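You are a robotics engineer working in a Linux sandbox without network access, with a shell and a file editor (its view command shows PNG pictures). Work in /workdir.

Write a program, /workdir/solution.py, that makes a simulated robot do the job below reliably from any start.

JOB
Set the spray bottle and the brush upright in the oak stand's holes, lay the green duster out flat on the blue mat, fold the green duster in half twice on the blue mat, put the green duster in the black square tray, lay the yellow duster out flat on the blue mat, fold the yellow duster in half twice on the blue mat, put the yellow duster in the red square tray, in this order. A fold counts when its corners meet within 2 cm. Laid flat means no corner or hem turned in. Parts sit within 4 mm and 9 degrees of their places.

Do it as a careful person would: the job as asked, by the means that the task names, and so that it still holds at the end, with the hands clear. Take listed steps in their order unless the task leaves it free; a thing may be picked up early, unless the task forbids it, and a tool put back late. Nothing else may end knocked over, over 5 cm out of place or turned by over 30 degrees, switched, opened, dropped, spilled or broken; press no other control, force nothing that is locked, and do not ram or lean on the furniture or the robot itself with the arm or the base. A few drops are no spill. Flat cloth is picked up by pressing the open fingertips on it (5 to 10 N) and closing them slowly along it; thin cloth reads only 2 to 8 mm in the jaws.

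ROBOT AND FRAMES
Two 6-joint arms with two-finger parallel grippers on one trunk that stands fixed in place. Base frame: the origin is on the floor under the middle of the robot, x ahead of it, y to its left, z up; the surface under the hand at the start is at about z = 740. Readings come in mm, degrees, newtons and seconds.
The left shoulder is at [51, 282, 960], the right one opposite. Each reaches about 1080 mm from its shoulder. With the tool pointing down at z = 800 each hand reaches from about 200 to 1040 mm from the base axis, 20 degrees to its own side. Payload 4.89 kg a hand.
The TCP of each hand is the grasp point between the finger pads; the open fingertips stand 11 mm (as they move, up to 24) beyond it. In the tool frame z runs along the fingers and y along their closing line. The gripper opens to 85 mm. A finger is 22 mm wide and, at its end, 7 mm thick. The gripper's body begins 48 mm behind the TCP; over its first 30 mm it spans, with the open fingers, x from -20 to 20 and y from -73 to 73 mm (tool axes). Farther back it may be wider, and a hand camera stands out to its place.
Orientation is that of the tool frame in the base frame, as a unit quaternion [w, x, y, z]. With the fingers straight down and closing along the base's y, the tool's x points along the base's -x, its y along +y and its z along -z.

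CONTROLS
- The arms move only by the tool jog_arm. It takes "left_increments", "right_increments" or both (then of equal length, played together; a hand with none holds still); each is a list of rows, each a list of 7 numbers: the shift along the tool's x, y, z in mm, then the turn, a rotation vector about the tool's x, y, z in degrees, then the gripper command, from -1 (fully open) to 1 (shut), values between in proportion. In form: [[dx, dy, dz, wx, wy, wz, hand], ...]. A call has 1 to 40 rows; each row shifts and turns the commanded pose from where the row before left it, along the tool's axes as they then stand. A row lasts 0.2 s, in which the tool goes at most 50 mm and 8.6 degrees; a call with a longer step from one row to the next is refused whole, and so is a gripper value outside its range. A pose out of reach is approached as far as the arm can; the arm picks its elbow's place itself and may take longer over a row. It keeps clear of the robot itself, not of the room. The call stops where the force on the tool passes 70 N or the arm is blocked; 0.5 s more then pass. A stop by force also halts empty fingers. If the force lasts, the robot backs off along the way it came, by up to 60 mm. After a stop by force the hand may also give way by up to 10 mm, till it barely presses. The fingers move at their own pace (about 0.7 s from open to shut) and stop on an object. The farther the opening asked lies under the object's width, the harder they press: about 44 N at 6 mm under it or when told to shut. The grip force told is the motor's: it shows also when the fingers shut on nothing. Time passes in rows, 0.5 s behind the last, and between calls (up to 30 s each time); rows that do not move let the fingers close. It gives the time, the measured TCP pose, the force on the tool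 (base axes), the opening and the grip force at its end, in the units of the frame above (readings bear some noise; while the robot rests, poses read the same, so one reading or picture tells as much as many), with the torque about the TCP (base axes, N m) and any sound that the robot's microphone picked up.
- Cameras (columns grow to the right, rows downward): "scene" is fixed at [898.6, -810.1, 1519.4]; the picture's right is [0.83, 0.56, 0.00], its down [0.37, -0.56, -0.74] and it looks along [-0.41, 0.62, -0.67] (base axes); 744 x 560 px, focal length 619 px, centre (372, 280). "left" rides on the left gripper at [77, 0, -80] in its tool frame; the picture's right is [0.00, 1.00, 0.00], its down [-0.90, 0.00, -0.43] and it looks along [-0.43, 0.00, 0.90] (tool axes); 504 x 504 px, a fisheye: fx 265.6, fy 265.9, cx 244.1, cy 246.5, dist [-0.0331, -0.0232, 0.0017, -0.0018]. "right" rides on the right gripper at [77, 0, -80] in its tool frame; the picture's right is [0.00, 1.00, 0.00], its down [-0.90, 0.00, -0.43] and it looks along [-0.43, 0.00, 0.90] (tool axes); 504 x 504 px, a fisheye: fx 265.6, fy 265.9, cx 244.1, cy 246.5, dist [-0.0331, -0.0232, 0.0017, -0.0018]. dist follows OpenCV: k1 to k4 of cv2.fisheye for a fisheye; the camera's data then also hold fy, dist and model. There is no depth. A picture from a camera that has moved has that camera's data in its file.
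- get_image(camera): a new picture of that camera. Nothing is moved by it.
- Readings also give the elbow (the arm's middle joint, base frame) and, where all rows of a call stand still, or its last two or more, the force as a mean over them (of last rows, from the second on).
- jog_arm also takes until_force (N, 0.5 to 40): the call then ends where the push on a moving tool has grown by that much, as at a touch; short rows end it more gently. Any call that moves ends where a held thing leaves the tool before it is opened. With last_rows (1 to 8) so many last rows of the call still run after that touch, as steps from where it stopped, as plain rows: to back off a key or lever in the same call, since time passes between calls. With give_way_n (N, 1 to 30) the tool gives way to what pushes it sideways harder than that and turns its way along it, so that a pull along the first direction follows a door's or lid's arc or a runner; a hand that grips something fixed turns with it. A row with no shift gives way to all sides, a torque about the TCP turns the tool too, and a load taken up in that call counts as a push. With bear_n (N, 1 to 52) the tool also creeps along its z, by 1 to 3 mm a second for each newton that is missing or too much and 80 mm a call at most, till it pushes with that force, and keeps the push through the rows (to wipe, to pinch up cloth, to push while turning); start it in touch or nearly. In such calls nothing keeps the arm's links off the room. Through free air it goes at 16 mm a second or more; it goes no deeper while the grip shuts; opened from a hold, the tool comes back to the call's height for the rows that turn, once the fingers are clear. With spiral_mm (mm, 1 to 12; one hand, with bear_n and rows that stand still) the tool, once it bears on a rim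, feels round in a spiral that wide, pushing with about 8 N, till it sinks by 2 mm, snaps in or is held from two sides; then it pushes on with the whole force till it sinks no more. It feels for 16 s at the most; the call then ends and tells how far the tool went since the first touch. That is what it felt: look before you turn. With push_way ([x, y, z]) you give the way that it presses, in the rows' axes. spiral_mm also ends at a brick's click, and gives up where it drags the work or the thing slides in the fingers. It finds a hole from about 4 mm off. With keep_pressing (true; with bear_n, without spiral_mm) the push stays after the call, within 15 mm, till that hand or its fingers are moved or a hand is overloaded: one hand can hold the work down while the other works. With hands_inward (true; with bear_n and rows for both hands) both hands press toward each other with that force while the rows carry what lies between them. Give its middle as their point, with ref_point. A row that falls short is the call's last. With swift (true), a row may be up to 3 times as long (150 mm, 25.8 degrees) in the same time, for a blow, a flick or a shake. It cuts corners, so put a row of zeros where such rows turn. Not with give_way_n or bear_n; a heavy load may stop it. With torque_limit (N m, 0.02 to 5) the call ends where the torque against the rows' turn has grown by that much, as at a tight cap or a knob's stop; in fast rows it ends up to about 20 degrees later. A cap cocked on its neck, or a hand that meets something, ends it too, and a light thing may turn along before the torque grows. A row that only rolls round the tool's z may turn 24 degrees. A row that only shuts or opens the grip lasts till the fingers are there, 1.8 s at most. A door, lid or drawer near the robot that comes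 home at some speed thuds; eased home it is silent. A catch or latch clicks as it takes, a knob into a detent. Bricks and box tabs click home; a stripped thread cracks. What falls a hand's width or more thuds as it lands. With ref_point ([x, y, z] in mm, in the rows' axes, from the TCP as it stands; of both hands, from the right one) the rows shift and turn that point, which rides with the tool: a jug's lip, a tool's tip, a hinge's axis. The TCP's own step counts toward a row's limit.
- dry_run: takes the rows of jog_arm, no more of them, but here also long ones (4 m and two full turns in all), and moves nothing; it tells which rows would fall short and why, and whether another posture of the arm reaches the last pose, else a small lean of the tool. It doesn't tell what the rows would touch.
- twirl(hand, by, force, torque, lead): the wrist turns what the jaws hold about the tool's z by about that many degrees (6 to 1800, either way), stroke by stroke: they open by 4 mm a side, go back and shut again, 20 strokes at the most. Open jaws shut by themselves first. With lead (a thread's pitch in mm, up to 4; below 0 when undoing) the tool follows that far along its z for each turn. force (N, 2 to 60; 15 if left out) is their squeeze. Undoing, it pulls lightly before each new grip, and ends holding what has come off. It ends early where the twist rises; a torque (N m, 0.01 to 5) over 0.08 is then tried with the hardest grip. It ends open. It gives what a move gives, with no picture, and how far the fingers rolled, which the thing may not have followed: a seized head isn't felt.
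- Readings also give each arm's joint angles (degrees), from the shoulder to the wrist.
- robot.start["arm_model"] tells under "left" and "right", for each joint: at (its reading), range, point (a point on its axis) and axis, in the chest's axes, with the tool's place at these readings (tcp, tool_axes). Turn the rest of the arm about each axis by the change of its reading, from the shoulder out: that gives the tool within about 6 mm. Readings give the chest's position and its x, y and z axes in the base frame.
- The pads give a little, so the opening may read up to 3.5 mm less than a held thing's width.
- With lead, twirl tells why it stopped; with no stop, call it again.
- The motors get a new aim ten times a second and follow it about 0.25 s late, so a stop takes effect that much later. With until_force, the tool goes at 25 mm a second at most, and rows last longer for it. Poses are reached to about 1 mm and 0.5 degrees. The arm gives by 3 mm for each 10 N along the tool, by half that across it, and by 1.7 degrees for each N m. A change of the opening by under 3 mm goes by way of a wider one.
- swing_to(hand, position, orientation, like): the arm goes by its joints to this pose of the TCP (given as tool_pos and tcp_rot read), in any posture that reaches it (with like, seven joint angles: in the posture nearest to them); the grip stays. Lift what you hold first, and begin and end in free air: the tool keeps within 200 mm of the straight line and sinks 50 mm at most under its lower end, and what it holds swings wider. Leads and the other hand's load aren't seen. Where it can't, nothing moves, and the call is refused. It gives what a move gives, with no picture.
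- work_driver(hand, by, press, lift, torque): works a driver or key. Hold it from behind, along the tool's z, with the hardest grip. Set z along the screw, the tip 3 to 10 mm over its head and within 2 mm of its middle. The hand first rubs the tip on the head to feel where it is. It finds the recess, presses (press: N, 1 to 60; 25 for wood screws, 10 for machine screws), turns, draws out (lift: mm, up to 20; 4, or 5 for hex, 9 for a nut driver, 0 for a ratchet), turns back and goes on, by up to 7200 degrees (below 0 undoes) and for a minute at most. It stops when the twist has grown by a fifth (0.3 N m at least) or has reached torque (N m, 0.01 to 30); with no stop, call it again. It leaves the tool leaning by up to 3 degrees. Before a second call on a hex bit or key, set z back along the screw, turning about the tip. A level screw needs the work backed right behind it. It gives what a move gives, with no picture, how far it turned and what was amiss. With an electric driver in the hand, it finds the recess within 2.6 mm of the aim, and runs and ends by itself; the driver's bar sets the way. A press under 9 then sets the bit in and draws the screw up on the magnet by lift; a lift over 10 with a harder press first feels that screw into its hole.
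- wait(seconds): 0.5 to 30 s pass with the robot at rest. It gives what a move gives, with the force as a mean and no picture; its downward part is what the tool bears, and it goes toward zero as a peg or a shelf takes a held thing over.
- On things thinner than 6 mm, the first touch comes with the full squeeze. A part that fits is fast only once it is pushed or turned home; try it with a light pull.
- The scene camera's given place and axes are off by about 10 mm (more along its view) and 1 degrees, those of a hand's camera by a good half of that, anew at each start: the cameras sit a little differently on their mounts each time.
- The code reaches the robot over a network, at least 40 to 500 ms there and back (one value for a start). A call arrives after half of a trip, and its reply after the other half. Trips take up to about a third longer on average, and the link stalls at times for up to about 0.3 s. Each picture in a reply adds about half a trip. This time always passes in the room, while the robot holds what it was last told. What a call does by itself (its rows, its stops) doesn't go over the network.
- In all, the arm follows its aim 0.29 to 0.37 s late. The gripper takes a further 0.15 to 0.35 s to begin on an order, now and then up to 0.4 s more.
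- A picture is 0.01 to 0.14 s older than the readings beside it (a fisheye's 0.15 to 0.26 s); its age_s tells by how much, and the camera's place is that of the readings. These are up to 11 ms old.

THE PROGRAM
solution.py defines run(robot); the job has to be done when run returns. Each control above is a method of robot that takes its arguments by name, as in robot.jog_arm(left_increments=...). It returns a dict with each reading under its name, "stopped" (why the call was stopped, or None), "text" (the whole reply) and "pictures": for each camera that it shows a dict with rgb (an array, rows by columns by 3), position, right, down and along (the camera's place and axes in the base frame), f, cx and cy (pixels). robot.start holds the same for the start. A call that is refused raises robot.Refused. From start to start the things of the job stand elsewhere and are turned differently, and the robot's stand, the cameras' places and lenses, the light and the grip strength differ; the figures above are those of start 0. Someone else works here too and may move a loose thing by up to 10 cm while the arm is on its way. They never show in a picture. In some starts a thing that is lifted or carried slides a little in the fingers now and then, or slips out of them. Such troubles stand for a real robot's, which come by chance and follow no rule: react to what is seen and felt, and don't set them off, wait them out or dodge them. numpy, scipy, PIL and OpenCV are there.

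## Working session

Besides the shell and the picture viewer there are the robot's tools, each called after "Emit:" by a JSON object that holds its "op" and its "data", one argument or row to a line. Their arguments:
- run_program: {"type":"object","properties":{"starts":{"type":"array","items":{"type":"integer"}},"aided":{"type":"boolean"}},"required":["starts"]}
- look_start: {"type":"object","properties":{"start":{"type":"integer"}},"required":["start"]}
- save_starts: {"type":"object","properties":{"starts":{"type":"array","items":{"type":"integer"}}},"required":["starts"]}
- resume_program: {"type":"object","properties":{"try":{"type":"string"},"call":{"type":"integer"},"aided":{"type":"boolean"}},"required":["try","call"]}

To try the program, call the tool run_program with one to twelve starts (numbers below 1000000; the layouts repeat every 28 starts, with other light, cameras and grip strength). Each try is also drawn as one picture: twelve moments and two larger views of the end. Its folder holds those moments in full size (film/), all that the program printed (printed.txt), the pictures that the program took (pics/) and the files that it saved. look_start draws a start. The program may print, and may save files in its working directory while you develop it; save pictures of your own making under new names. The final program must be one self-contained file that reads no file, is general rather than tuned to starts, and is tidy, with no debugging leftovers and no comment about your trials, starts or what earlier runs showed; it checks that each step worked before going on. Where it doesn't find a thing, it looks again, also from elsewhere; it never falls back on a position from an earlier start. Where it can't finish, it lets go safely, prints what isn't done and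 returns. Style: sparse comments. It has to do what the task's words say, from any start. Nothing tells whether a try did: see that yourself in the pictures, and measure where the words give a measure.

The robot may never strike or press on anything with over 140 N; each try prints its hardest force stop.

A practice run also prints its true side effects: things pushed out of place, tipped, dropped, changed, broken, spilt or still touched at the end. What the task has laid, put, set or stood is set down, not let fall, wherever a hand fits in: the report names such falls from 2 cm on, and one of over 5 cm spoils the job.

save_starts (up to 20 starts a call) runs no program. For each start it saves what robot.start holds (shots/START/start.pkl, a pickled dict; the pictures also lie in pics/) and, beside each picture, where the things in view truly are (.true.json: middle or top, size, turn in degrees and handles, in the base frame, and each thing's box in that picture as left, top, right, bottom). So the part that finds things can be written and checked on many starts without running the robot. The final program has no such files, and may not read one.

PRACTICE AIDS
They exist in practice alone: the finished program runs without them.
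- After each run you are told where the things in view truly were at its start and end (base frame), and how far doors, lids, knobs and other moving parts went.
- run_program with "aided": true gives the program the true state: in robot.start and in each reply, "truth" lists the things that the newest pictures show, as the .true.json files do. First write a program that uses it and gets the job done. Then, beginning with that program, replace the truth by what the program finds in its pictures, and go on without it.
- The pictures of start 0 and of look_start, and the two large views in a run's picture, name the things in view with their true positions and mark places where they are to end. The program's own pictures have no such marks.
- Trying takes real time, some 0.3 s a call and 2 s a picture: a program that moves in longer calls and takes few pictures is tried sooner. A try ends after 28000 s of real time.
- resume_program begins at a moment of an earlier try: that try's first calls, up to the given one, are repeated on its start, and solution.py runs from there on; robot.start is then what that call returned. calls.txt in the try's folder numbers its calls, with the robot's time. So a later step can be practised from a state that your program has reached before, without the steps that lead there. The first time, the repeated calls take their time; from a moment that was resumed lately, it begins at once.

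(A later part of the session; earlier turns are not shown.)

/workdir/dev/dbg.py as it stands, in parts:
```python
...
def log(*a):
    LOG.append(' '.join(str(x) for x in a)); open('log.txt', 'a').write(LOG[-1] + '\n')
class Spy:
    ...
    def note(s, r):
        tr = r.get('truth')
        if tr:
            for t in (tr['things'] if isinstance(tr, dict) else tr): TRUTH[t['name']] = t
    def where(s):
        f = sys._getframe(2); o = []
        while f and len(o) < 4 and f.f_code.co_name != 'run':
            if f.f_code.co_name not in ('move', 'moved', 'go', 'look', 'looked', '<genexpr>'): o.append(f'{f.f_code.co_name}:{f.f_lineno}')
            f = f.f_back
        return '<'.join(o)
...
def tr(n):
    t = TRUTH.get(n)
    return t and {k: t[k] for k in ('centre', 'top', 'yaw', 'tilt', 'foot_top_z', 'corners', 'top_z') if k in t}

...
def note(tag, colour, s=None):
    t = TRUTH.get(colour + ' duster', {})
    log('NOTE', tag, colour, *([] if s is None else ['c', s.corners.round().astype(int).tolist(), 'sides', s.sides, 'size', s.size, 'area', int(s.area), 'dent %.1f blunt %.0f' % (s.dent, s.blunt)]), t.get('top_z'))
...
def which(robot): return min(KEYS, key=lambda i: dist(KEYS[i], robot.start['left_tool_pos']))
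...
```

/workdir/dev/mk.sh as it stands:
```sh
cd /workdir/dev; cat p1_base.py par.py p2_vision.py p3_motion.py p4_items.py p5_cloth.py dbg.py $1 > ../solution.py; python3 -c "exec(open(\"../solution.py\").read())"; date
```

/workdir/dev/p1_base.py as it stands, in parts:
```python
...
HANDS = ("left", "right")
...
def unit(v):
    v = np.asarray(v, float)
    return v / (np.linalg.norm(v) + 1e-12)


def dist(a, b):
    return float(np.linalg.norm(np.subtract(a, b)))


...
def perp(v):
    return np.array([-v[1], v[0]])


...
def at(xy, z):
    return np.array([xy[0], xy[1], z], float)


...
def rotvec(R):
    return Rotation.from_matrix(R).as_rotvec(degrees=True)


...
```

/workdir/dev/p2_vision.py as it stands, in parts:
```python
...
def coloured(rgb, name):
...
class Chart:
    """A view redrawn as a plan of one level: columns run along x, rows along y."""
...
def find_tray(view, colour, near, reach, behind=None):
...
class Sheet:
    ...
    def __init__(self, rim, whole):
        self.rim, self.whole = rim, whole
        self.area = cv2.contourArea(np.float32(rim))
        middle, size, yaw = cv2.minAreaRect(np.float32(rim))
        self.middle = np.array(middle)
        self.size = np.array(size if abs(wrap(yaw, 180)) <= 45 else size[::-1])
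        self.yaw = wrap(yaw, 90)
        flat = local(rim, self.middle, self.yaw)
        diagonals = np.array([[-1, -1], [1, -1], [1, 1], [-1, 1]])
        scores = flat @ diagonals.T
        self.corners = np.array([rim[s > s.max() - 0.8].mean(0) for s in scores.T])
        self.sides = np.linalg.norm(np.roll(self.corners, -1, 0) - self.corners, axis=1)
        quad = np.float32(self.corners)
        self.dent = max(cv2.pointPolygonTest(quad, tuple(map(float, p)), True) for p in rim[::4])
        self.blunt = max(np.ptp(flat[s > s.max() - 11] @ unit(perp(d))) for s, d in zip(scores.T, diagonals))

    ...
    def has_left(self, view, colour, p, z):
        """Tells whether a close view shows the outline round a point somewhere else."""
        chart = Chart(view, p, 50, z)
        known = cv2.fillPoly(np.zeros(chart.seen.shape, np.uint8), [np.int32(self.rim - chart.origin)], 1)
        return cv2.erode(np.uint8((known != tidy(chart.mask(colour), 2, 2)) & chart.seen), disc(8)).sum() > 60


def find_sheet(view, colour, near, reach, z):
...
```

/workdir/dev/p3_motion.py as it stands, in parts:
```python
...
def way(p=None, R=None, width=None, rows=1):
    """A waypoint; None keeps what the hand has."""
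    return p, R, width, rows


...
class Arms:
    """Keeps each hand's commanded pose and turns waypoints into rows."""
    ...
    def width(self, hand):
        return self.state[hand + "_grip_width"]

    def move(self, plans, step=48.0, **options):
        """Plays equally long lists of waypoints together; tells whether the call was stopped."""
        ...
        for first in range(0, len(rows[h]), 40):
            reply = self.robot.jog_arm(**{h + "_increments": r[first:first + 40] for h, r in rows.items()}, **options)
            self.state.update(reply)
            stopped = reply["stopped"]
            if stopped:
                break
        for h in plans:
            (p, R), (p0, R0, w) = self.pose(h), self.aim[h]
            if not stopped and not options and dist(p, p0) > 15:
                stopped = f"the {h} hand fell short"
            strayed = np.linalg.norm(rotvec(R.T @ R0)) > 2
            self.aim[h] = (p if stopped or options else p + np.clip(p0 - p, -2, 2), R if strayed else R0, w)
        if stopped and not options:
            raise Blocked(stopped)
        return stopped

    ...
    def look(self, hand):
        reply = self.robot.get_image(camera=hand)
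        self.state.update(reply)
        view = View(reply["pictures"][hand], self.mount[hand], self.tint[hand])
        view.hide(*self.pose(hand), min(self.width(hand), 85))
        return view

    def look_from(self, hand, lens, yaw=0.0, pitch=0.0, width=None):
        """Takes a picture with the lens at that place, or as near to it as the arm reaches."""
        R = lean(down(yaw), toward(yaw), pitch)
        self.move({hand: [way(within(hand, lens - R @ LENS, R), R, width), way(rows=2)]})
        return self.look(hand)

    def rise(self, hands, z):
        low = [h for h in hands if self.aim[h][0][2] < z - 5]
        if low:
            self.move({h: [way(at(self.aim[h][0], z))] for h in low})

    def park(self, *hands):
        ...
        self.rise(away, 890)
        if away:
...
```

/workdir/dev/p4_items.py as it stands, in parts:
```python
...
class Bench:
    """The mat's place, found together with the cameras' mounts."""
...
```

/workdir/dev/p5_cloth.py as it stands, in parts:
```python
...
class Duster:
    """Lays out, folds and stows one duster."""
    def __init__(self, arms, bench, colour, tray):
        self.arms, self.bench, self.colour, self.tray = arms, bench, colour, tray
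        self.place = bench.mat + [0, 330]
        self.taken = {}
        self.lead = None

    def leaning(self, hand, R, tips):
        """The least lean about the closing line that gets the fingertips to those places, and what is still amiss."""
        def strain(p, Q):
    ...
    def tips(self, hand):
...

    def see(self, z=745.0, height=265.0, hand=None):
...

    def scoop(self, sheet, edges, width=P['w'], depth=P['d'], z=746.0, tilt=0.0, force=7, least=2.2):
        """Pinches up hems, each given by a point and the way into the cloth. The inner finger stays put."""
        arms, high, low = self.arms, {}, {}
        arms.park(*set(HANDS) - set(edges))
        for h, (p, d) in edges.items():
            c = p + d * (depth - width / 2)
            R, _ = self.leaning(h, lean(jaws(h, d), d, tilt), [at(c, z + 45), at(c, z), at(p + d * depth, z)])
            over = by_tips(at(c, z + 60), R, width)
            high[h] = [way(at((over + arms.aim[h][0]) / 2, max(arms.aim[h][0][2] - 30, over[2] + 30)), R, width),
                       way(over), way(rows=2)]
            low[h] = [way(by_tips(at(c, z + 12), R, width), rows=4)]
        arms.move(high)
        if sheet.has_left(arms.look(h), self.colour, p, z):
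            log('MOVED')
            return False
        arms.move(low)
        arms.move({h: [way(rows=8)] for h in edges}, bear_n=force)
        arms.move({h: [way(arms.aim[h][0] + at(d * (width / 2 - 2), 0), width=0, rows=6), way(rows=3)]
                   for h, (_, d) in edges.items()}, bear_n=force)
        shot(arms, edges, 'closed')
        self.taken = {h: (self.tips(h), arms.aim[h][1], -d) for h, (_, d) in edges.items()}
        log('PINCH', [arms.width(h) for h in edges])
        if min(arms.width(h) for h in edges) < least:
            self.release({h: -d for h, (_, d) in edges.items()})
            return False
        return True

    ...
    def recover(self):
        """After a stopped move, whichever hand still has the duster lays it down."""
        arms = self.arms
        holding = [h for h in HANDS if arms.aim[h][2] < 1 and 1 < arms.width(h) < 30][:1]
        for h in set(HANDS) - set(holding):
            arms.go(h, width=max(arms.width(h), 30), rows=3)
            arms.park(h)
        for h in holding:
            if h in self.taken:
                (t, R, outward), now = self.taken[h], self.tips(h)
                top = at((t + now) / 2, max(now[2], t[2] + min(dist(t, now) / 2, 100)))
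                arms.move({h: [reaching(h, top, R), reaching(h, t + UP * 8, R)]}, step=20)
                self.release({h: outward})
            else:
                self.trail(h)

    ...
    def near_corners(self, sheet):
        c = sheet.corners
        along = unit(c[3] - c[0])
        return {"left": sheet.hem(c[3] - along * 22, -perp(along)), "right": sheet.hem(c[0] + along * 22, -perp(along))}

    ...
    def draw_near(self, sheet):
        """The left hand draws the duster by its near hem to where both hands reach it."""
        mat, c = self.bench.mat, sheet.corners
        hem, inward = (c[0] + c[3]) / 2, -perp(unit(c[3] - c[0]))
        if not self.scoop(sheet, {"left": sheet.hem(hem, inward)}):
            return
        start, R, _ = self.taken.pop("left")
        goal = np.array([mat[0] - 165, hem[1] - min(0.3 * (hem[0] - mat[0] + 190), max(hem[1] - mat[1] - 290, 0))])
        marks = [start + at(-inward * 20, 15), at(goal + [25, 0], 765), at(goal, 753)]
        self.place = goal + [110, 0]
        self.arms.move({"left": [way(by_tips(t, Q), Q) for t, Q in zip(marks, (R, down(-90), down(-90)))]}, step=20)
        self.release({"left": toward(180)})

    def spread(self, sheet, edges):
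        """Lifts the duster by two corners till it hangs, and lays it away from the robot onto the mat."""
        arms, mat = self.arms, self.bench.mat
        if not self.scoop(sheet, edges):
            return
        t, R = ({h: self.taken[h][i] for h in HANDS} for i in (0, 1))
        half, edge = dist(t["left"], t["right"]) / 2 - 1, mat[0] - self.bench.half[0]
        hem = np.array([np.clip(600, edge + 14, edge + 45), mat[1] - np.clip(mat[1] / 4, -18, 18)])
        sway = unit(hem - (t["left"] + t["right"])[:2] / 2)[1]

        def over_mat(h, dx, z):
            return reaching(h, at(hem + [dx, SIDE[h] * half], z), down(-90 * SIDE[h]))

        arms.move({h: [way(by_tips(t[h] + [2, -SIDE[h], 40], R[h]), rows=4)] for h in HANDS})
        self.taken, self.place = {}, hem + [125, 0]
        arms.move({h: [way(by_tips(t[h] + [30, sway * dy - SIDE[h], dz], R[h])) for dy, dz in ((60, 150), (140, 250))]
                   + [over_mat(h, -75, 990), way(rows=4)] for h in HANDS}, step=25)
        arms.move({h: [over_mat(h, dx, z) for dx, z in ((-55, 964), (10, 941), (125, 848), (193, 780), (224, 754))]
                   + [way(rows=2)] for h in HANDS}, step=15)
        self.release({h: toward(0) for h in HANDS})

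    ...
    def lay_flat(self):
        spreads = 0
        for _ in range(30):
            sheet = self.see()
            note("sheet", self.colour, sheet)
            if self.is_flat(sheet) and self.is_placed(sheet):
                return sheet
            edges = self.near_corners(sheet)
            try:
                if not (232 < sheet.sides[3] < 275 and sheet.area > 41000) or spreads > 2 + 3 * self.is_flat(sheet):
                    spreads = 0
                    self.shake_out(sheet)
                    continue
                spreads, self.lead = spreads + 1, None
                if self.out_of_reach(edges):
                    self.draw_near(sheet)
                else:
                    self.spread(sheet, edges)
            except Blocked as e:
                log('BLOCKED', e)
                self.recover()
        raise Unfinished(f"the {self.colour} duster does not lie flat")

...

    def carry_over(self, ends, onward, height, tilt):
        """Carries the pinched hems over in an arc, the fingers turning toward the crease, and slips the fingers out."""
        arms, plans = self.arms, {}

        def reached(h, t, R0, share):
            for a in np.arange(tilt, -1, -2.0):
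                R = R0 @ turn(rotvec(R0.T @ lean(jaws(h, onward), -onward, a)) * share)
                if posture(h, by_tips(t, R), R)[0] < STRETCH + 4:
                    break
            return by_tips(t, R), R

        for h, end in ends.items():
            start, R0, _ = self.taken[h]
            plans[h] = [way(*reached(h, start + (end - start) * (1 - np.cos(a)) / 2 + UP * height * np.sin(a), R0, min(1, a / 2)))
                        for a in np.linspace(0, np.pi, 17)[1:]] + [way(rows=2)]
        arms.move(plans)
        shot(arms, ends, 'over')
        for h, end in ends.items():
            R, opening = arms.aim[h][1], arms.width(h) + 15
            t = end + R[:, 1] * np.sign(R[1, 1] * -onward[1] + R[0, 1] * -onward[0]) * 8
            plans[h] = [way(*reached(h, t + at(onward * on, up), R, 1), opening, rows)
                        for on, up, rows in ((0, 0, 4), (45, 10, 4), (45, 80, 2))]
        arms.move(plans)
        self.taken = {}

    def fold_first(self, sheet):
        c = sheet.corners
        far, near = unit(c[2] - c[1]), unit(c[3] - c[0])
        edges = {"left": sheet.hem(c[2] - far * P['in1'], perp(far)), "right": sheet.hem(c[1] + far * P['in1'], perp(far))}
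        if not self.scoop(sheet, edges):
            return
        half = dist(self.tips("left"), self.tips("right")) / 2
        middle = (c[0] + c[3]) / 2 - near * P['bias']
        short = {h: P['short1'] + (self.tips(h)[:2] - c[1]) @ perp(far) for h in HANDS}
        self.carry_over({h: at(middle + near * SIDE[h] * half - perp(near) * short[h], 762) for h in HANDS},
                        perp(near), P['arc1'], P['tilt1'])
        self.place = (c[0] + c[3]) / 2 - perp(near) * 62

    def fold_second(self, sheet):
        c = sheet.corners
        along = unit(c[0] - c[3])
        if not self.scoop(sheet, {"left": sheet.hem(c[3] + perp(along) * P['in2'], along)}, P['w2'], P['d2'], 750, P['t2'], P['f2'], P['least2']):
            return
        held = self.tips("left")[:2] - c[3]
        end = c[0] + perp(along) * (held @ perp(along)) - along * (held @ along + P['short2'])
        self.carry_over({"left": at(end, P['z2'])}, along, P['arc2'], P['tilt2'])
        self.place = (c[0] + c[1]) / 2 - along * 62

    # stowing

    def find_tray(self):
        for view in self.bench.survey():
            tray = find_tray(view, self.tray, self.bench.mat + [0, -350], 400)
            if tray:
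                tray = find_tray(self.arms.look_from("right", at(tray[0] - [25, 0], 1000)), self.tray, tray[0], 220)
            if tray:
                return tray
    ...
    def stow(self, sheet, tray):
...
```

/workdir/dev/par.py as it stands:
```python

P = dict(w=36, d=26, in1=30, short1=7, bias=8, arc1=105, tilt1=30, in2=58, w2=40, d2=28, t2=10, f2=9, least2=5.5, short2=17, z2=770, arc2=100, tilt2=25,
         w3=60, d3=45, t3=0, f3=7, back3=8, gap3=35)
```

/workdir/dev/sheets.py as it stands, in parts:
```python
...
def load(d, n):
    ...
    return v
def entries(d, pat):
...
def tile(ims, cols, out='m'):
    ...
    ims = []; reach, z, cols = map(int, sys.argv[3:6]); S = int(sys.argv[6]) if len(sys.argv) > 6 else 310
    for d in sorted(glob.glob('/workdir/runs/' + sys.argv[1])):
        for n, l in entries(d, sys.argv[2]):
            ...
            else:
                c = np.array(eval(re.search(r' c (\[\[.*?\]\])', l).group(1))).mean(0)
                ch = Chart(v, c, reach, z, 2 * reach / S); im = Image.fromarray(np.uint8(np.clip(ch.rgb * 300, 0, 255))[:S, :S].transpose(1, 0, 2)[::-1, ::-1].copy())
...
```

View /workdir/v/m.png

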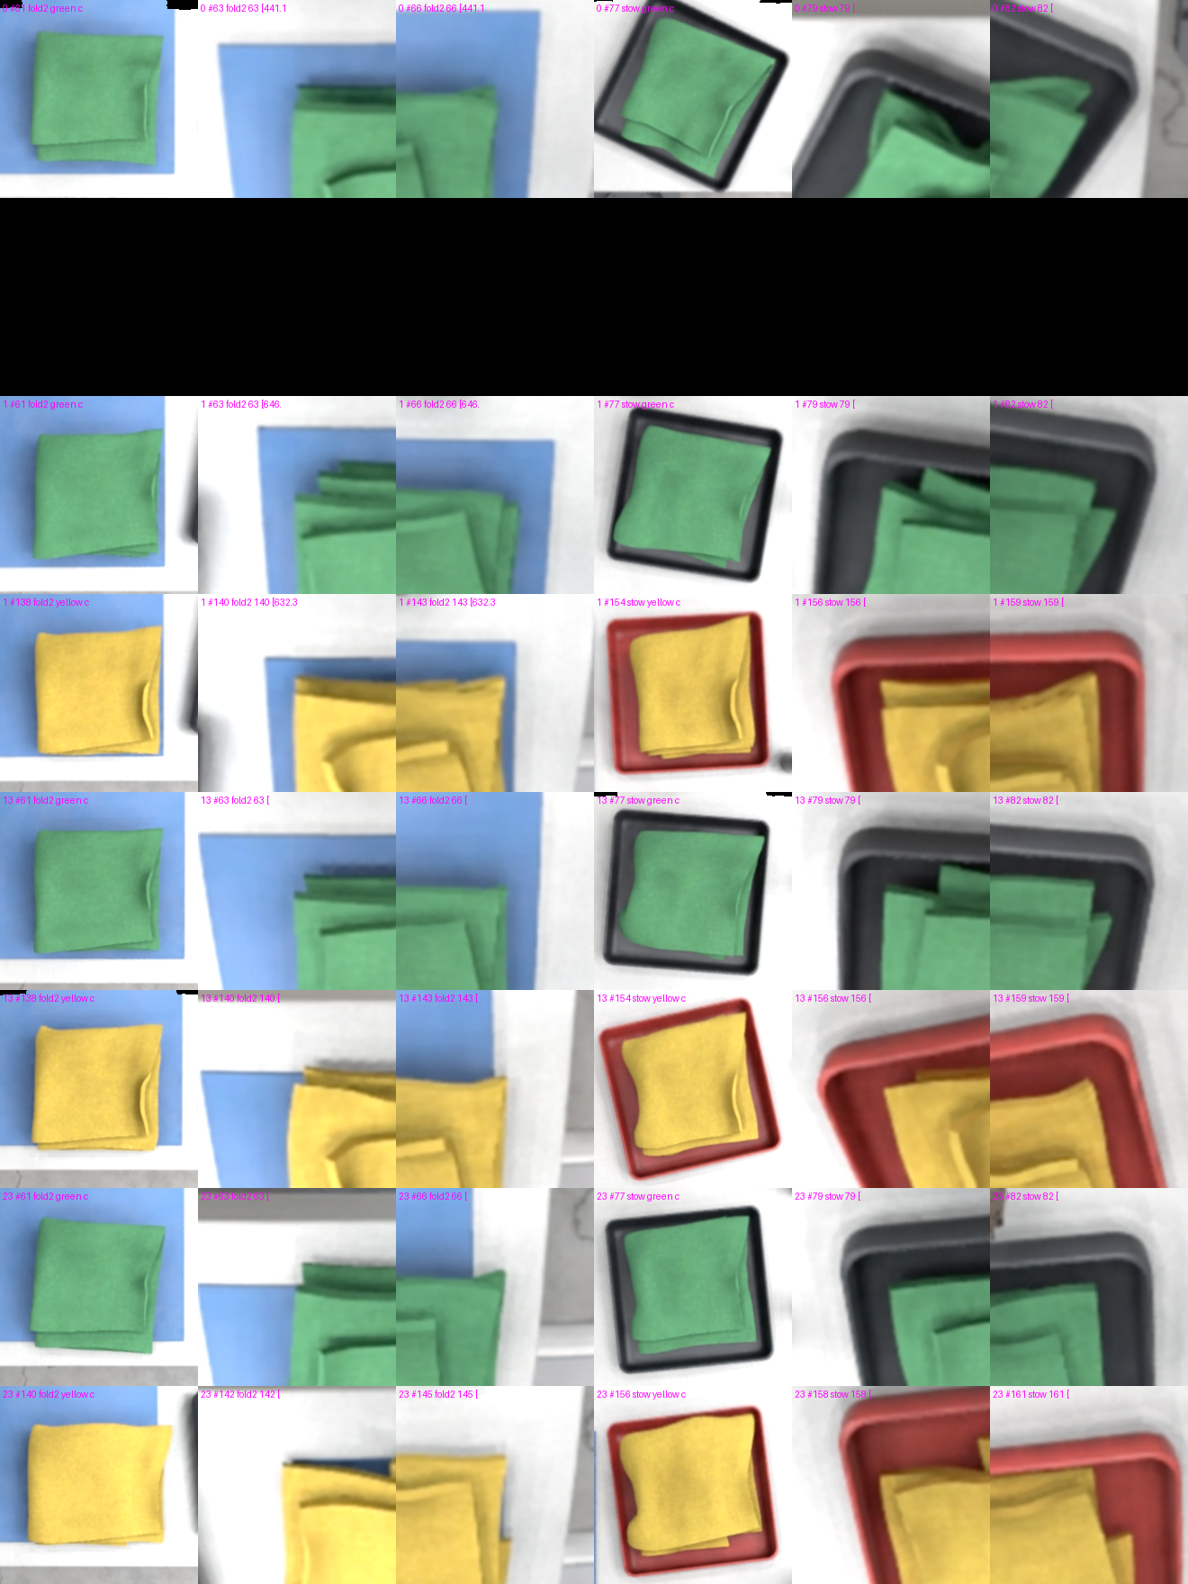

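```bash
cd /workdir/dev && grep -v -E "PIC|NOTE|MOVED" ../runs/019_start0/log.txt | tail -12 | cut -c1-170; tail -3 ../runs/019_start0/err.txt; grep -E "carry_over|scoop:79" ../runs/019_start23/log.txt | tail -8 | sed "s/{'bear_n': .}//" | cut -c1-200; grep -E "NOTE (sheet|fold)" ../runs/019_start23/log.txt | tail -3 | cut -c1-90
```

```text
#266 t=586.9 scoop:783<shake_out:884<lay_flat:908  | l [713.3, 506.1, 833.1] F[-0.1, -0.5, -0.2] w43.7  
#268 t=587.9 rise:502<see:764<lay_flat:900  | l [713.4, 506.0, 859.8] F[-0.6, 0.1, 0.4] w43.7  
#269 t=592.1 look_from:496<see:765<lay_flat:900  | l [842.8, 385.0, 932.1] F[0.6, 0.7, -0.2] w85.2  
#271 t=598.2 scoop:783<spread:850<lay_flat:914  | l [716.6, 491.2, 830.0] F[-0.3, -0.5, 0.5] w35.7 | r [728.8, 258.9, 819.8] F[-0.1, -1.0, 0.5] w36.4  
#273 t=599.5 rise:502<park:506<see:763<lay_flat:900  | r [728.5, 261.4, 888.7] F[-0.4, 0.6, -0.1] w36.7  
#274 t=604.0 park:508<see:763<lay_flat:900  | r [395.7, -515.8, 1007.6] F[0.3, 0.2, -0.8] w85.3  
#275 t=604.9 rise:502<see:764<lay_flat:900  | l [716.3, 491.0, 860.2] F[-0.3, -0.3, -0.4] w35.7  
#276 t=608.3 look_from:496<see:765<lay_flat:900  | l [843.1, 386.3, 932.1] F[-0.3, -0.5, -0.3] w85.0  
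#278 t=614.4 scoop:783<spread:850<lay_flat:914  | l [717.4, 491.2, 829.6] F[0.4, -0.1, 0.3] w36.1 | r [728.6, 261.2, 821.3] F[0.3, 0.6, 0.9] w36.8  
FAIL the yellow duster does not lie flat
#280 t=615.6 rise:502<park:506  | l [716.9, 491.2, 890.0] F[0.6, 0.5, 0.1] w36.1 | r [727.0, 262.9, 888.4] F[-0.5, 0.0, 0.1] w36.8  
#281 t=620.9 park:508  | l [429.7, 406.7, 999.2] F[-0.6, -0.5, -0.1] w85.1 | r [394.4, -514.8, 1013.1] F[-0.4, -0.6, 0.9] w84.6  
278 r [ 5.8 -2.6 -9.6] [-1.2 -0.7 -0.3]
280 l [1.5 0.2 0. ] [-1.3 -0.5 -0.3]
280 r [ 0.4 -0.3 -1.6] [-1.2 -0.7 -0.3]
#41 t=102.3 carry_over:937<fold_first:956  | l [657.9, 89.6, 780.2] F[-1.1, -0.6, 0.7] w3.0 | r [659.1, -107.4, 778.8] F[0.3, 1.5, 1.4] w3.0  
#42 t=105.2 carry_over:944<fold_first:956  | l [624.2, 88.6, 863.7] F[0.8, -0.1, 0.2] w17.7 | r [621.4, -107.2, 862.4] F[-1.0, 0.1, 0.7] w17.5  
#52 t=127.7 carry_over:937<fold_second:967  | l [675.8, -105.1, 787.6] F[-0.4, -0.7, 1.1] w7.6  
#53 t=130.6 carry_over:944<fold_second:967  | l [675.5, -141.8, 873.9] F[0.8, 0.5, 0.2] w22.3  
#118 t=279.2 carry_over:937<fold_first:956  | l [658.3, 86.3, 778.2] F[0.9, -1.3, -0.1] w6.1 | r [655.3, -105.7, 778.6] F[-0.6, 1.2, 4.0] w4.1  
#119 t=282.1 carry_over:944<fold_first:956  | l [620.5, 85.5, 862.8] F[-0.6, 0.4, -0.3] w21.6 | r [615.1, -107.6, 863.4] F[0.3, 0.8, 0.9] w18.7  
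#129 t=304.8 carry_over:937<fold_second:967  | l [682.4, -109.5, 787.9] F[1.1, -0.4, 0.4] w7.0  
#130 t=307.7 carry_over:944<fold_second:967  | l [682.4, -145.2, 871.4] F[-0.6, -0.7, 1.0] w21.6  
NOTE sheet yellow c [[637, -132], [889, -131], [889, 119], [635, 125]] sides [252.  249.5 
NOTE fold1 yellow c [[625, -140], [756, -134], [754, 135], [621, 117]] sides [131.1 269.  
NOTE fold2 yellow c [[628, -172], [754, -180], [754, -32], [630, -28]] sides [126.8 148.  
```

```bash
cd /workdir/dev && python3 - <<'EOF'
import re,glob,numpy as np
for d in sorted(glob.glob('../runs/019*')):
    for h in 'lr':
        R=[(int(l.split()[0]),[float(x) for x in re.findall(r'-?\d+\.\d*',l)]) for l in open(d+'/err.txt') if l.split()[1]==h]
        print(d[-7:],h,' '.join(f'{n}:{np.linalg.norm(v[3:]):.1f}' for n,v in R[::3][:26]))
EOF
```

```text
_start0 l 2:0.0 8:0.0 20:0.2 27:0.2 30:0.4 36:0.3 42:0.3 49:0.2 54:0.1 87:0.1 94:0.3 101:0.2 108:0.4 113:0.1 120:0.6 127:0.7 134:0.8 139:0.7 146:0.8 153:0.6 160:0.9 165:0.7 172:0.9 179:1.1 186:0.9 191:0.8
_start0 r 1:0.2 15:0.3 24:0.5 29:0.5 32:0.4 41:0.2 44:0.6 60:0.4 65:0.5 72:0.2 76:0.6 81:0.5 89:0.4 96:0.4 103:0.2 115:0.5 122:0.4 129:0.4 141:0.8 148:0.7 155:0.4 167:0.7 174:0.6 181:0.5 193:0.7 200:0.7
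_start1 l 2:0.0 8:0.2 20:0.1 27:0.2 30:0.1 36:0.3 42:0.2 49:0.3 54:0.2 87:0.1 94:0.2 97:0.1 104:0.1 107:0.3 113:0.2 119:0.1 126:0.2 131:0.3
_start1 r 1:0.3 15:0.2 24:0.2 29:0.2 32:0.3 41:0.1 44:0.1 60:0.2 65:0.4 72:0.3 76:0.2 81:0.3 99:0.3 105:0.3 108:0.2 115:0.2 120:0.3 135:0.2 141:0.2 146:0.4 152:0.2 157:0.0 161:0.5
start13 l 2:0.0 8:0.2 20:0.1 27:0.2 30:0.2 36:0.2 42:0.4 49:0.4 54:0.2 87:0.2 94:0.3 97:0.1 104:0.5 107:0.5 113:0.2 119:0.4 126:0.2 131:0.3
start13 r 1:0.3 15:0.2 24:0.3 29:0.4 32:0.4 41:0.2 44:0.4 60:0.1 65:0.4 72:0.6 76:0.1 81:0.3 99:0.4 105:0.2 108:0.5 115:0.4 120:0.2 135:0.1 141:0.2 146:0.2 152:0.3 157:0.2 161:0.5
start23 l 2:0.0 8:0.2 20:0.2 27:0.1 30:0.2 36:0.2 42:0.2 49:0.2 54:0.3 87:0.1 94:0.3 97:0.4 104:0.2 107:0.2 113:0.4 119:0.5 126:0.3 131:0.2
start23 r 1:0.3 15:0.2 24:0.3 29:0.4 32:0.4 41:0.3 44:0.3 60:0.2 65:0.3 72:0.5 76:0.1 81:0.3 99:0.3 105:0.3 108:0.3 115:0.2 120:0.2 135:0.2 141:0.3 146:0.1 153:0.7 157:0.3 162:0.2
```

```bash
cd /workdir/dev && python3 - <<'EOF'
s = open('p3_motion.py').read()
s = s.replace("dist(p, p0) > 15", "dist(p, p0) > 30").replace("np.linalg.norm(rotvec(R.T @ R0)) > 2", "np.linalg.norm(rotvec(R.T @ R0)) > (2 if options else 0.7)")
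open('p3_motion.py', 'w').write(s)
s = open('p2_vision.py').read()
s = s.replace('''        self.sides = np''', '''        self.near = [rim[s > s.max() - 1.5].mean(0) for s in (flat @ [-2.5, -1], flat @ [-2.5, 1])]
        self.sides = np''')
open('p2_vision.py', 'w').write(s)
s = open('p5_cloth.py').read()
s = s.replace('''        c = sheet.corners
        along = unit(c[3] - c[0])
        return {"left": sheet.hem(c[3] - along * 22, -perp(along)), "right": sheet.hem(c[0] + along * 22, -perp(along))}''', '''        right, left = sheet.near
        along = unit(left - right)
        return {"left": sheet.hem(left - along * 22, -perp(along)), "right": sheet.hem(right + along * 22, -perp(along))}''')
s = s.replace('''        mat, c = self.bench.mat, sheet.corners
        hem, inward = (c[0] + c[3]) / 2, -perp(unit(c[3] - c[0]))''', '''        mat, (right, left) = self.bench.mat, sheet.near
        hem, inward = (right + left) / 2, -perp(unit(left - right))''')
s = s.replace("232 < sheet.sides[3] < 275", "232 < dist(*sheet.near) < 275")
s = s.replace('''        if sheet.has_left(arms.look(h), self.colour, p, z):
            log('MOVED')
''', '''        if dist(sheet.middle, self.doubted) > 6 and sheet.has_left(arms.look(h), self.colour, p - d * 15, z):
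            log('MOVED')
            self.doubted = sheet.middle
''')
s = s.replace("        self.lead = None\n\n    def leaning", "        self.lead = None\n        self.doubted = np.zeros(2)\n\n    def leaning")
s = s.replace("def carry_over(self, ends, onward, height, tilt):", "def carry_over(self, ends, onward, height, tilt, out):")
s = s.replace("in ((0, 0, 4), (45, 10, 4), (45, 80, 2))]", "in ((0, 0, 4), (*out, 4), (out[0] + 5, 80, 2))]")
s = s.replace("P['arc1'], P['tilt1'])", "P['arc1'], P['tilt1'], P['out1'])").replace("P['arc2'], P['tilt2'])", "P['arc2'], P['tilt2'], P['out2'])")
s = s.replace("if not self.scoop(sheet, edges):\n            return\n        half = dist(self.tips", "if not self.scoop(sheet, edges, P['w1'], P['d1']):\n            return\n        half = dist(self.tips")
s = s.replace("- along * (held @ along + P['short2'])", "- along * (held @ along + P['short2']) - perp(along) * P['pull2']")
open('p5_cloth.py', 'w').write(s)
s = open('par.py').read()
s = s.replace("w3=60", "w1=30, d1=22, out1=(45, 10), out2=(14, 28), pull2=4, w3=60")
open('par.py', 'w').write(s)
open('dbg.py','a').write('''
def above(arms, xy, tag, marks=()):
    arms.rise(['right'], 870); arms.look_from('right', at(xy, 900), 0, 0, 85)
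    log('TOP', tag, json.dumps([np.round(xy).tolist()] + [np.round(m).tolist() for m in marks]))
''')
EOF
cat > top.py <<'EOF'
from sheets import *
import json
ims = []; S = 200; reach = 40
for d in sorted(glob.glob('/workdir/runs/' + sys.argv[1])):
    for n, l in entries(d, 'TOP'):
        m = np.array(json.loads(l[l.index('[['):])); v = load(d, n); c = m[0] + [12, 12]
        ch = Chart(v, c, reach, 756, 2 * reach / S); rgb = ch.rgb[:S, :S]
        g = rgb.sum(2); cl = coloured(rgb, 'green') | coloured(rgb, 'yellow'); ref = np.median(g[cl]) if cl.any() else 1
        k = np.clip(1 + 2.2 * (g / ref - 1), 0.05, 1.6) * ref / (g + 1e-6)
        rgb = np.where(cl[..., None], rgb * k[..., None] * 1.35 / ref, rgb)
        im = Image.fromarray(np.uint8(np.clip(rgb, 0, 1) ** .8 * 255).transpose(1, 0, 2)[::-1, ::-1].copy()); D = ImageDraw.Draw(im)
        px = lambda p: (S / 2 - (p[1] - c[1]) * S / 2 / reach, S / 2 - (p[0] - c[0]) * S / 2 / reach)
        for p, col in zip(m[1:], ('red', 'cyan')):
            x, y = px(p); D.ellipse((x - 2, y - 2, x + 2, y + 2), fill=col)
        for i in range(0, S, 25): D.line((i, S - 4, i, S), fill='black'); D.line((0, i, 4, i), fill='black')
        D.text((6, 2), d.split('_')[-1][5:] + ' ' + l[4:l.index('[[')], fill=(255, 0, 255)); ims.append(im)
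tile(ims, int(sys.argv[2]))
EOF
cat > m_loop.py <<'EOF'
VARS = dict(A=dict(w2=34, d2=24, out2=(14, 28), in2=45), B=dict(w2=50, d2=40, t2=8, out2=(14, 28), in2=45, out1=(16, 28)),
            C=dict(w2=34, d2=24, out2=(45, 10), in2=58, out1=(16, 28)), D=dict(w2=50, d2=40, t2=8, out2=(45, 10), in2=58))
def cycle(arms, d, tag):
    s = s0 = d.lay_flat()
    d.fold_first(s)
    s = s1 = d.see(750, 240); note('fold1', d.colour, s)
    d.fold_second(s)
    s = d.see(758, 195, 'right'); note('fold2', d.colour, s)
    above(arms, s1.corners[0], tag, [s0.corners[0], s1.corners[0]])
    return s
def run(robot):
    arms = Arms(Spy(robot)); P0 = dict(P)
    bench = Bench(arms)
    d = Duster(arms, bench, 'green', 'black')
    if which(robot) in (13, 4):
        d.stow(cycle(arms, d, 'g'), d.find_tray()); d = Duster(arms, bench, 'yellow', 'red')
    for k, v in VARS.items():
        P.update(P0); P.update(v); log('PAR', k)
        try: cycle(arms, d, k)
        except Blocked as e: log('BLOCKED', e); d.recover()
        except Unfinished as e: log('FAIL', e); break
EOF
sh mk.sh m_loop.py
```

```text
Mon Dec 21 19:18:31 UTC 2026
```

Emit:
{"op": "run_program", "data": {
  "starts": [2,13,4,9],
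  "aided": true
}}

```text
start 2: the program ran to its end; ended at 1445 s after 552 calls; force stops 0; side effects: none; picture: runs/020_start2/film.png
truly, at the start (base frame, mm): oak stand middle [738.0, -509.0, 756.0], turned -30.0 degrees; spray bottle middle [567.0, -556.0, 790.0], turned 78.0 degrees; dusting brush middle [579.0, -487.0, 780.0], turned 69.0 degrees; green duster middle [570.0, 314.0, 751.0]; blue mat top [685.0, -5.0, 742.0], turned -90.0 degrees; duster tray black top [553.0, -294.0, 744.0], turned -85.0 degrees; yellow duster middle [833.0, 340.0, 753.0]; duster tray red top [792.0, -311.0, 744.0], turned -116.0 degrees
truly, at the end (base frame, mm): oak stand middle [738.0, -509.0, 756.0], turned -30.0 degrees; spray bottle middle [567.0, -556.0, 790.0], turned 78.0 degrees; dusting brush middle [579.0, -487.0, 780.0], turned 69.0 degrees; green duster middle [632.0, 0.0, 749.0]; blue mat top [685.0, -5.0, 742.0], turned -90.0 degrees; duster tray black top [553.0, -294.0, 744.0], turned -85.0 degrees; yellow duster middle [833.0, 340.0, 753.0]; duster tray red top [792.0, -311.0, 744.0], turned -116.0 degrees; square tray middle [553.0, -294.0, 750.0], turned -85.0 degrees; square tray middle [792.0, -311.0, 750.0], turned -116.0 degrees

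start 13: the program ran to its end; ended at 1456 s after 525 calls; force stops 0; side effects: none; picture: runs/020_start13/film.png
truly, at the start (base frame, mm): oak stand middle [979.0, -520.0, 756.0], turned 66.0 degrees; spray bottle middle [811.0, -515.0, 790.0], turned 94.0 degrees; dusting brush middle [734.0, -461.0, 780.0], turned -69.0 degrees; green duster middle [716.0, 314.0, 751.0]; blue mat top [835.0, -5.0, 742.0], turned -90.0 degrees; duster tray black top [726.0, -300.0, 744.0], turned -95.0 degrees; yellow duster middle [982.0, 350.0, 753.0]; duster tray red top [955.0, -321.0, 744.0], turned -77.0 degrees; square tray middle [726.0, -300.0, 750.0], turned -95.0 degrees
truly, at the end (base frame, mm): oak stand middle [979.0, -520.0, 756.0], turned 66.0 degrees; spray bottle middle [811.0, -515.0, 790.0], turned 94.0 degrees; dusting brush middle [734.0, -461.0, 780.0], turned -69.0 degrees; green duster middle [728.0, -298.0, 759.0]; blue mat top [835.0, -5.0, 742.0], turned -90.0 degrees; duster tray black top [726.0, -300.0, 744.0], turned -95.0 degrees; yellow duster middle [764.0, -8.0, 753.0]; duster tray red top [955.0, -321.0, 744.0], turned -77.0 degrees

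start 4: the program ran to its end; ended at 1152 s after 452 calls; force stops 0; side effects: duster tray black was pushed out of place; picture: runs/020_start4/film.png
truly, at the start (base frame, mm): oak stand middle [584.0, -511.0, 756.0], turned 58.0 degrees; spray bottle middle [810.0, -506.0, 790.0], turned -33.0 degrees; dusting brush middle [495.0, -424.0, 780.0], turned -86.0 degrees; green duster middle [571.0, 325.0, 751.0]; blue mat top [685.0, -5.0, 742.0], turned -90.0 degrees; duster tray black top [591.0, -280.0, 744.0], turned -91.0 degrees; yellow duster middle [864.0, 349.0, 753.0]; duster tray red top [817.0, -304.0, 744.0], turned -105.0 degrees
truly, at the end (base frame, mm): oak stand middle [584.0, -511.0, 756.0], turned 58.0 degrees; spray bottle middle [810.0, -506.0, 790.0], turned -33.0 degrees; dusting brush middle [495.0, -424.0, 780.0], turned -86.0 degrees; green duster middle [815.0, -173.0, 775.0]; blue mat top [685.0, -5.0, 742.0], turned -90.0 degrees; duster tray black top [828.0, -184.0, 760.0], turned -47.0 degrees; yellow duster middle [629.0, -58.0, 750.0]; duster tray red top [817.0, -304.0, 744.0], turned -105.0 degrees; square tray middle [828.0, -184.0, 766.0], turned -47.0 degrees; square tray middle [817.0, -304.0, 750.0], turned -105.0 degrees

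start 9: the program ran to its end; ended at 1130 s after 472 calls; force stops 0; side effects: duster tray black was pushed out of place; picture: runs/020_start9/film.png
truly, at the start (base frame, mm): oak stand middle [811.0, -435.0, 756.0], turned 173.0 degrees; spray bottle middle [578.0, -366.0, 790.0], turned -91.0 degrees; dusting brush middle [705.0, -374.0, 780.0], turned 44.0 degrees; green duster middle [680.0, 421.0, 751.0]; blue mat top [785.0, 45.0, 742.0], turned -90.0 degrees; duster tray black top [671.0, -231.0, 744.0], turned -92.0 degrees; yellow duster middle [936.0, 352.0, 753.0]; duster tray red top [885.0, -261.0, 744.0], turned -85.0 degrees; square tray middle [671.0, -231.0, 750.0], turned -92.0 degrees; square tray middle [885.0, -261.0, 750.0], turned -85.0 degrees
truly, at the end (base frame, mm): oak stand middle [811.0, -435.0, 756.0], turned 173.0 degrees; spray bottle middle [578.0, -366.0, 790.0], turned -91.0 degrees; dusting brush middle [705.0, -374.0, 780.0], turned 44.0 degrees; green duster middle [730.0, 76.0, 745.0]; blue mat top [785.0, 45.0, 742.0], turned -90.0 degrees; duster tray black top [939.0, -132.0, 760.0], turned -39.0 degrees; yellow duster middle [936.0, 352.0, 753.0]; duster tray red top [886.0, -262.0, 744.0], turned -85.0 degrees; square tray middle [939.0, -131.0, 765.0], turned -39.0 degrees; square tray middle [886.0, -262.0, 750.0], turned -85.0 degrees
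```

```bash
cd /workdir/dev && for d in ../runs/020*; do echo "== $d"; grep -E "^(PAR|NOTE fold|BLOCKED|FAIL|NOTE sheet)" $d/log.txt | sed -E 's/NOTE sheet.* area ([0-9]+)[0-9]{3} .*/\1/; s/NOTE (fold.).*sides \[([^]]*)\].*/\1[\2]/; s/\.[0-9]*//g; s/  */ /g; s/BLOCKED.*(left the tool|force|short).*/B:\1/' | tr '\n' ' ' | sed 's/PAR/\nPAR/g'; echo; done; python3 sheets.py '020_start[29]' 'NOTE sheet' 260 745 13 118; python3 top.py '020*' 7; cp ../v/m.png ../v/m2.png;  python3 sheets.py '020_start[29]' 'NOTE sheet' 260 745 13 118
```

```text
== ../runs/020_start13
49 66 fold1[126 267 131 257] fold2[129 136 131 133 ] 
PAR A 45 61 49 65 66 fold1[131 269 137 254 ] fold2[134 130 121 129] 
PAR B 18 28 40 52 50 51 50 51 48 52 51 53 50 54 51 52 52 52 50 53 50 53 51 52 40 32 26 33 31 33 FAIL the yellow duster does not lie flat 
== ../runs/020_start2

PAR A 48 66 fold1[129 268 129 255 ] fold2[129 134 131 132] 
PAR B 18 33 65 fold1[126 263 132 252 ] fold2[136 120 133 131] 
PAR C 19 39 43 65 fold1[129 269 141 251] fold2[139 126 139 126] 
PAR D 20 31 37 34 57 31 34 27 27 30 36 30 42 53 48 51 49 52 42 42 52 52 48 52 45 43 35 44 51 52 FAIL the green duster does not lie flat 
== ../runs/020_start4
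48 66 fold1[128 267 130 253] fold2[125 98 128 119] 
PAR A 45 63 64 fold1[128 269 134 253] fold2[130 128 127 124 ] 
PAR B 18 22 29 40 64 fold1[ 91 268 111 274] fold2[138 118 113 121] 
PAR C 18 22 41 38 47 50 43 51 49 51 65 fold1[131 264 132 253] fold2[132 122 139 125] 
PAR D 19 19 B:left the tool 21 51 51 66 fold1[256 254 253 251] fold2[250 136 237 121] 
== ../runs/020_start9

PAR A 49 66 fold1[128 269 133 255] fold2[134 132 128 129] 
PAR B 18 39 49 65 fold1[125 269 131 249] fold2[135 120 127 138] 
PAR C 18 27 33 33 31 41 35 31 28 31 32 32 32 B:left the tool 33 34 30 31 33 32 35 35 42 65 fold1[255 248 247 250] fold2[246 246 234 241] 
PAR D 65 fold1[257 250 245 252] fold2[246 245 240 241] 
```

View /workdir/v/m.png

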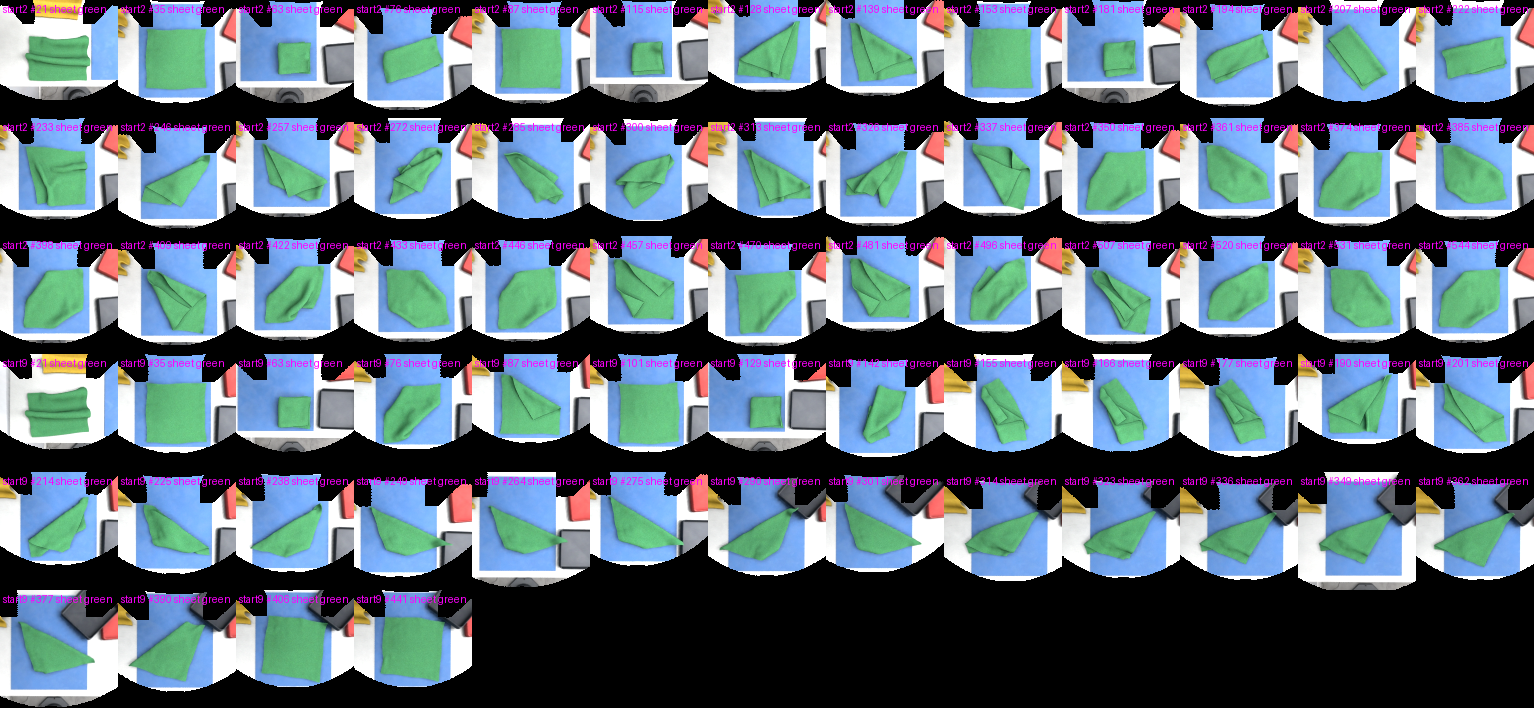

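View /workdir/v/m2.png

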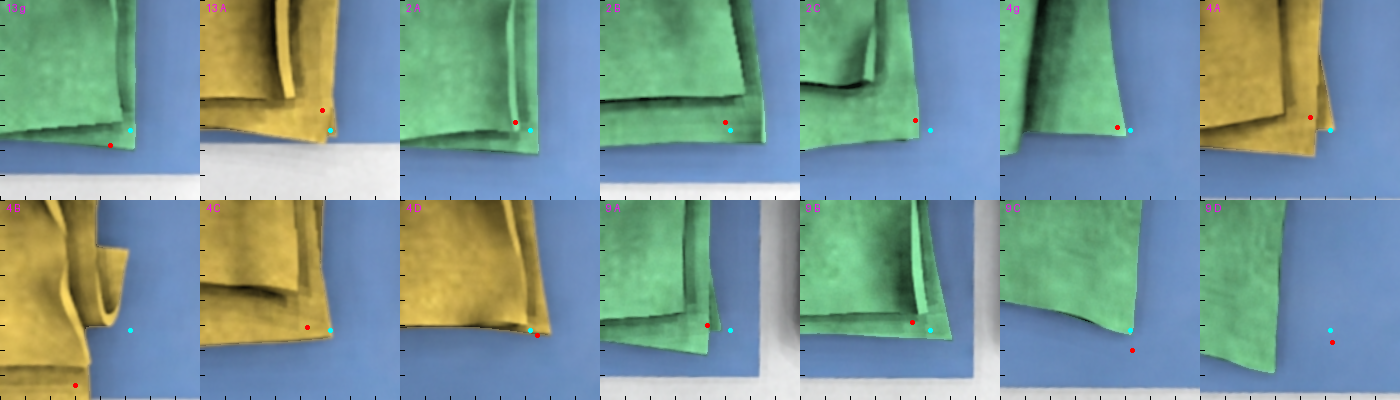

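```bash
cd /workdir/dev && python3 - <<'EOF'
s = open('p2_vision.py').read()
s = s.replace('''        self.area = cv2.contourArea(np.float32(rim))
''', '''        m = cv2.moments(np.float32(rim))
        self.area, self.centre = m["m00"], np.array([m["m10"], m["m01"]]) / m["m00"]
''')
open('p2_vision.py', 'w').write(s)
from sheets import *
for d in sorted(glob.glob('/workdir/runs/019*') + glob.glob('/workdir/runs/020*')):
    o = []
    for n, l in entries(d, 'NOTE fold1'):
        c = np.array(eval(re.search(r' c (\[\[.*?\]\])', l).group(1)))
        s = find_sheet(load(d, n), l.split()[2], c.mean(0), 300, 750); c = s.corners
        if s.area > 36000 or s.area < 31000: continue
        al = unit(c[1] - c[2]); an = unit(c[0] - c[3]); t = c[3] + perp(an) * 58 + an * 22
        old = c[0] + perp(an) * 58 - an * (22 + 17) - perp(an) * 4
        new = t + al * 2 * ((s.centre - t) @ al)
        o.append((old - new).round(0).tolist())
    print(d[-7:], o)
EOF
```

```text
_start0 [[-5.0, 7.0]]
_start1 [[1.0, 2.0], [-4.0, 3.0]]
start13 [[-5.0, 5.0], [-4.0, 3.0]]
start23 [[-5.0, 5.0], [-2.0, 2.0]]
start13 [[-2.0, 4.0], [-0.0, 4.0]]
_start2 [[-4.0, 3.0], [-1.0, 14.0], [4.0, 5.0]]
_start4 [[-3.0, 3.0], [-1.0, 4.0], [-3.0, 15.0]]
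_start9 [[-1.0, 1.0], [-0.0, 13.0]]
```

```bash
cd /workdir/dev && python3 - <<'EOF'
s = open('p5_cloth.py').read()
a = s.index("        for h, end in ends.items():\n            R, opening"); b = s.index("    def fold_first")
s = s[:a] + '''        for h, end in ends.items():
            R, gap = arms.aim[h][1], P['gap']
            slope = R[2, 1] * np.sign(R[:2, 1] @ -onward)
            if out == 'N':
                t = end + at(onward * gap / 2, gap * slope / 2 + 3)
                marks = ((0, 0, 5), (15, 25, 3), (15, 70, 2))
            else:
                gap = 22
                t = end + R[:, 1] * np.sign(R[:2, 1] @ -onward) * 11
                marks = ((0, 0, 4), (45, 14, 4), (45, 80, 2))
            plans[h] = [way(*reached(h, t + at(onward * on, up), R, 1), arms.width(h) + gap, rows) for on, up, rows in marks]
        arms.move(plans)
        self.taken = {}

''' + s[b:]
a = s.index("    def fold_second"); b = s.index("    # stowing")
s = s[:a] + '''    def fold_second(self, sheet):
        c = sheet.corners
        along = unit(c[1] - c[2])
        edges = {"left": sheet.hem(c[3] + perp(along) * P['in2'], along)}
        if not self.scoop(sheet, edges, P['w2'], P['d2'], 750, P['t2'], P['f2'], P['least2'], P['shut2']):
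            return
        t = self.tips("left")[:2]
        end = t + along * (2 * (sheet.centre - t) @ along - P['short2']) - perp(along) * P['pull2']
        self.carry_over({"left": at(end, P['z2'])}, along, P['arc2'], P['tilt2'], P['out2'])
        self.place = sheet.centre + along * 62

''' + s[b:]
s = s.replace("force=7, least=2.2):", "force=7, least=2.2, shut=0.0):").replace("0), width=0, rows=6), way(rows=3)]", "0), width=shut, rows=6), way(rows=3)]")
s = s.replace("if arms.aim[h][2] < 1 and 1 < arms.width(h) < 30", "if arms.aim[h][2] + 1 < arms.width(h) < 30 and arms.aim[h][2] < 9")
open('p5_cloth.py', 'w').write(s)
EOF
cat > par.py <<'EOF'

P = dict(w=36, d=26, w1=30, d1=22, in1=30, short1=16, bias=7, arc1=105, tilt1=30, out1='N', gap=30,
         in2=55, w2=36, d2=25, t2=10, f2=9, least2=5.5, shut2=0, short2=0, pull2=0, z2=770, arc2=100, tilt2=25, out2='N',
         w3=60, d3=45, t3=0, f3=7, back3=8, gap3=35)

EOF
cat > m_cloth.py <<'EOF'
O = dict(out1='O', out2='O'); G = dict(shut2=4)
VAR = {23: {}, 13: G, 3: O, 6: dict(O, **G), 7: G, 10: {}}
COLS = (('green', 'black'), ('yellow', 'red'))
def run(robot):
    P.update(VAR.get(which(robot), {})); log('PAR', P)
    arms = Arms(Spy(robot))
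    bench = Bench(arms)
    for colour, tray in COLS:
        try:
            d = Duster(arms, bench, colour, tray)
            s = s0 = d.lay_flat()
            d.fold_first(s)
            s = s1 = d.see(750, 240); note('fold1', colour, s)
            d.fold_second(s)
            t = d.find_tray()
            s = d.see(758, 195, 'right'); note('fold2', colour, s)
            above(arms, s1.corners[0], 'mat', [s0.corners[0], s1.corners[0]])
            d.stow(s, t)
            s = d.see(760, 195, 'right'); note('stow', colour, s); log('tray', t, tr('duster tray ' + tray))
            above(arms, s.corners[0], 'tray')
        except (Unfinished, Blocked) as e:
            print('FAIL', e); log('FAIL', e); break
    arms.park(*HANDS)
EOF
cat > lg.sh <<'EOF'
for d in /workdir/runs/$1; do echo -n "${d##*_start}: "; grep -E "^(NOTE|PINCH|MOVED|BLOCKED|FAIL)" $d/log.txt | sed -E 's/NOTE sheet (.).* area ([0-9]+)[0-9]{3} .*/\1\2/; s/NOTE (fold.|stow).*sides \[([^]]*)\].* area ([0-9]+)[0-9]{2} .*/\1[\2]\3/; s/PINCH /p/; s/\.[0-9]*//g; s/  */ /g; s/fold/f/; s/ \]/]/; s/\[ /[/; s/, /,/; s/BLOCKED.*(left the tool|force|short).*/B:\1/' | tr '\n' ' '; echo; done
EOF
sh mk.sh m_cloth.py
```

```text
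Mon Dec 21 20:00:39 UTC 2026
```

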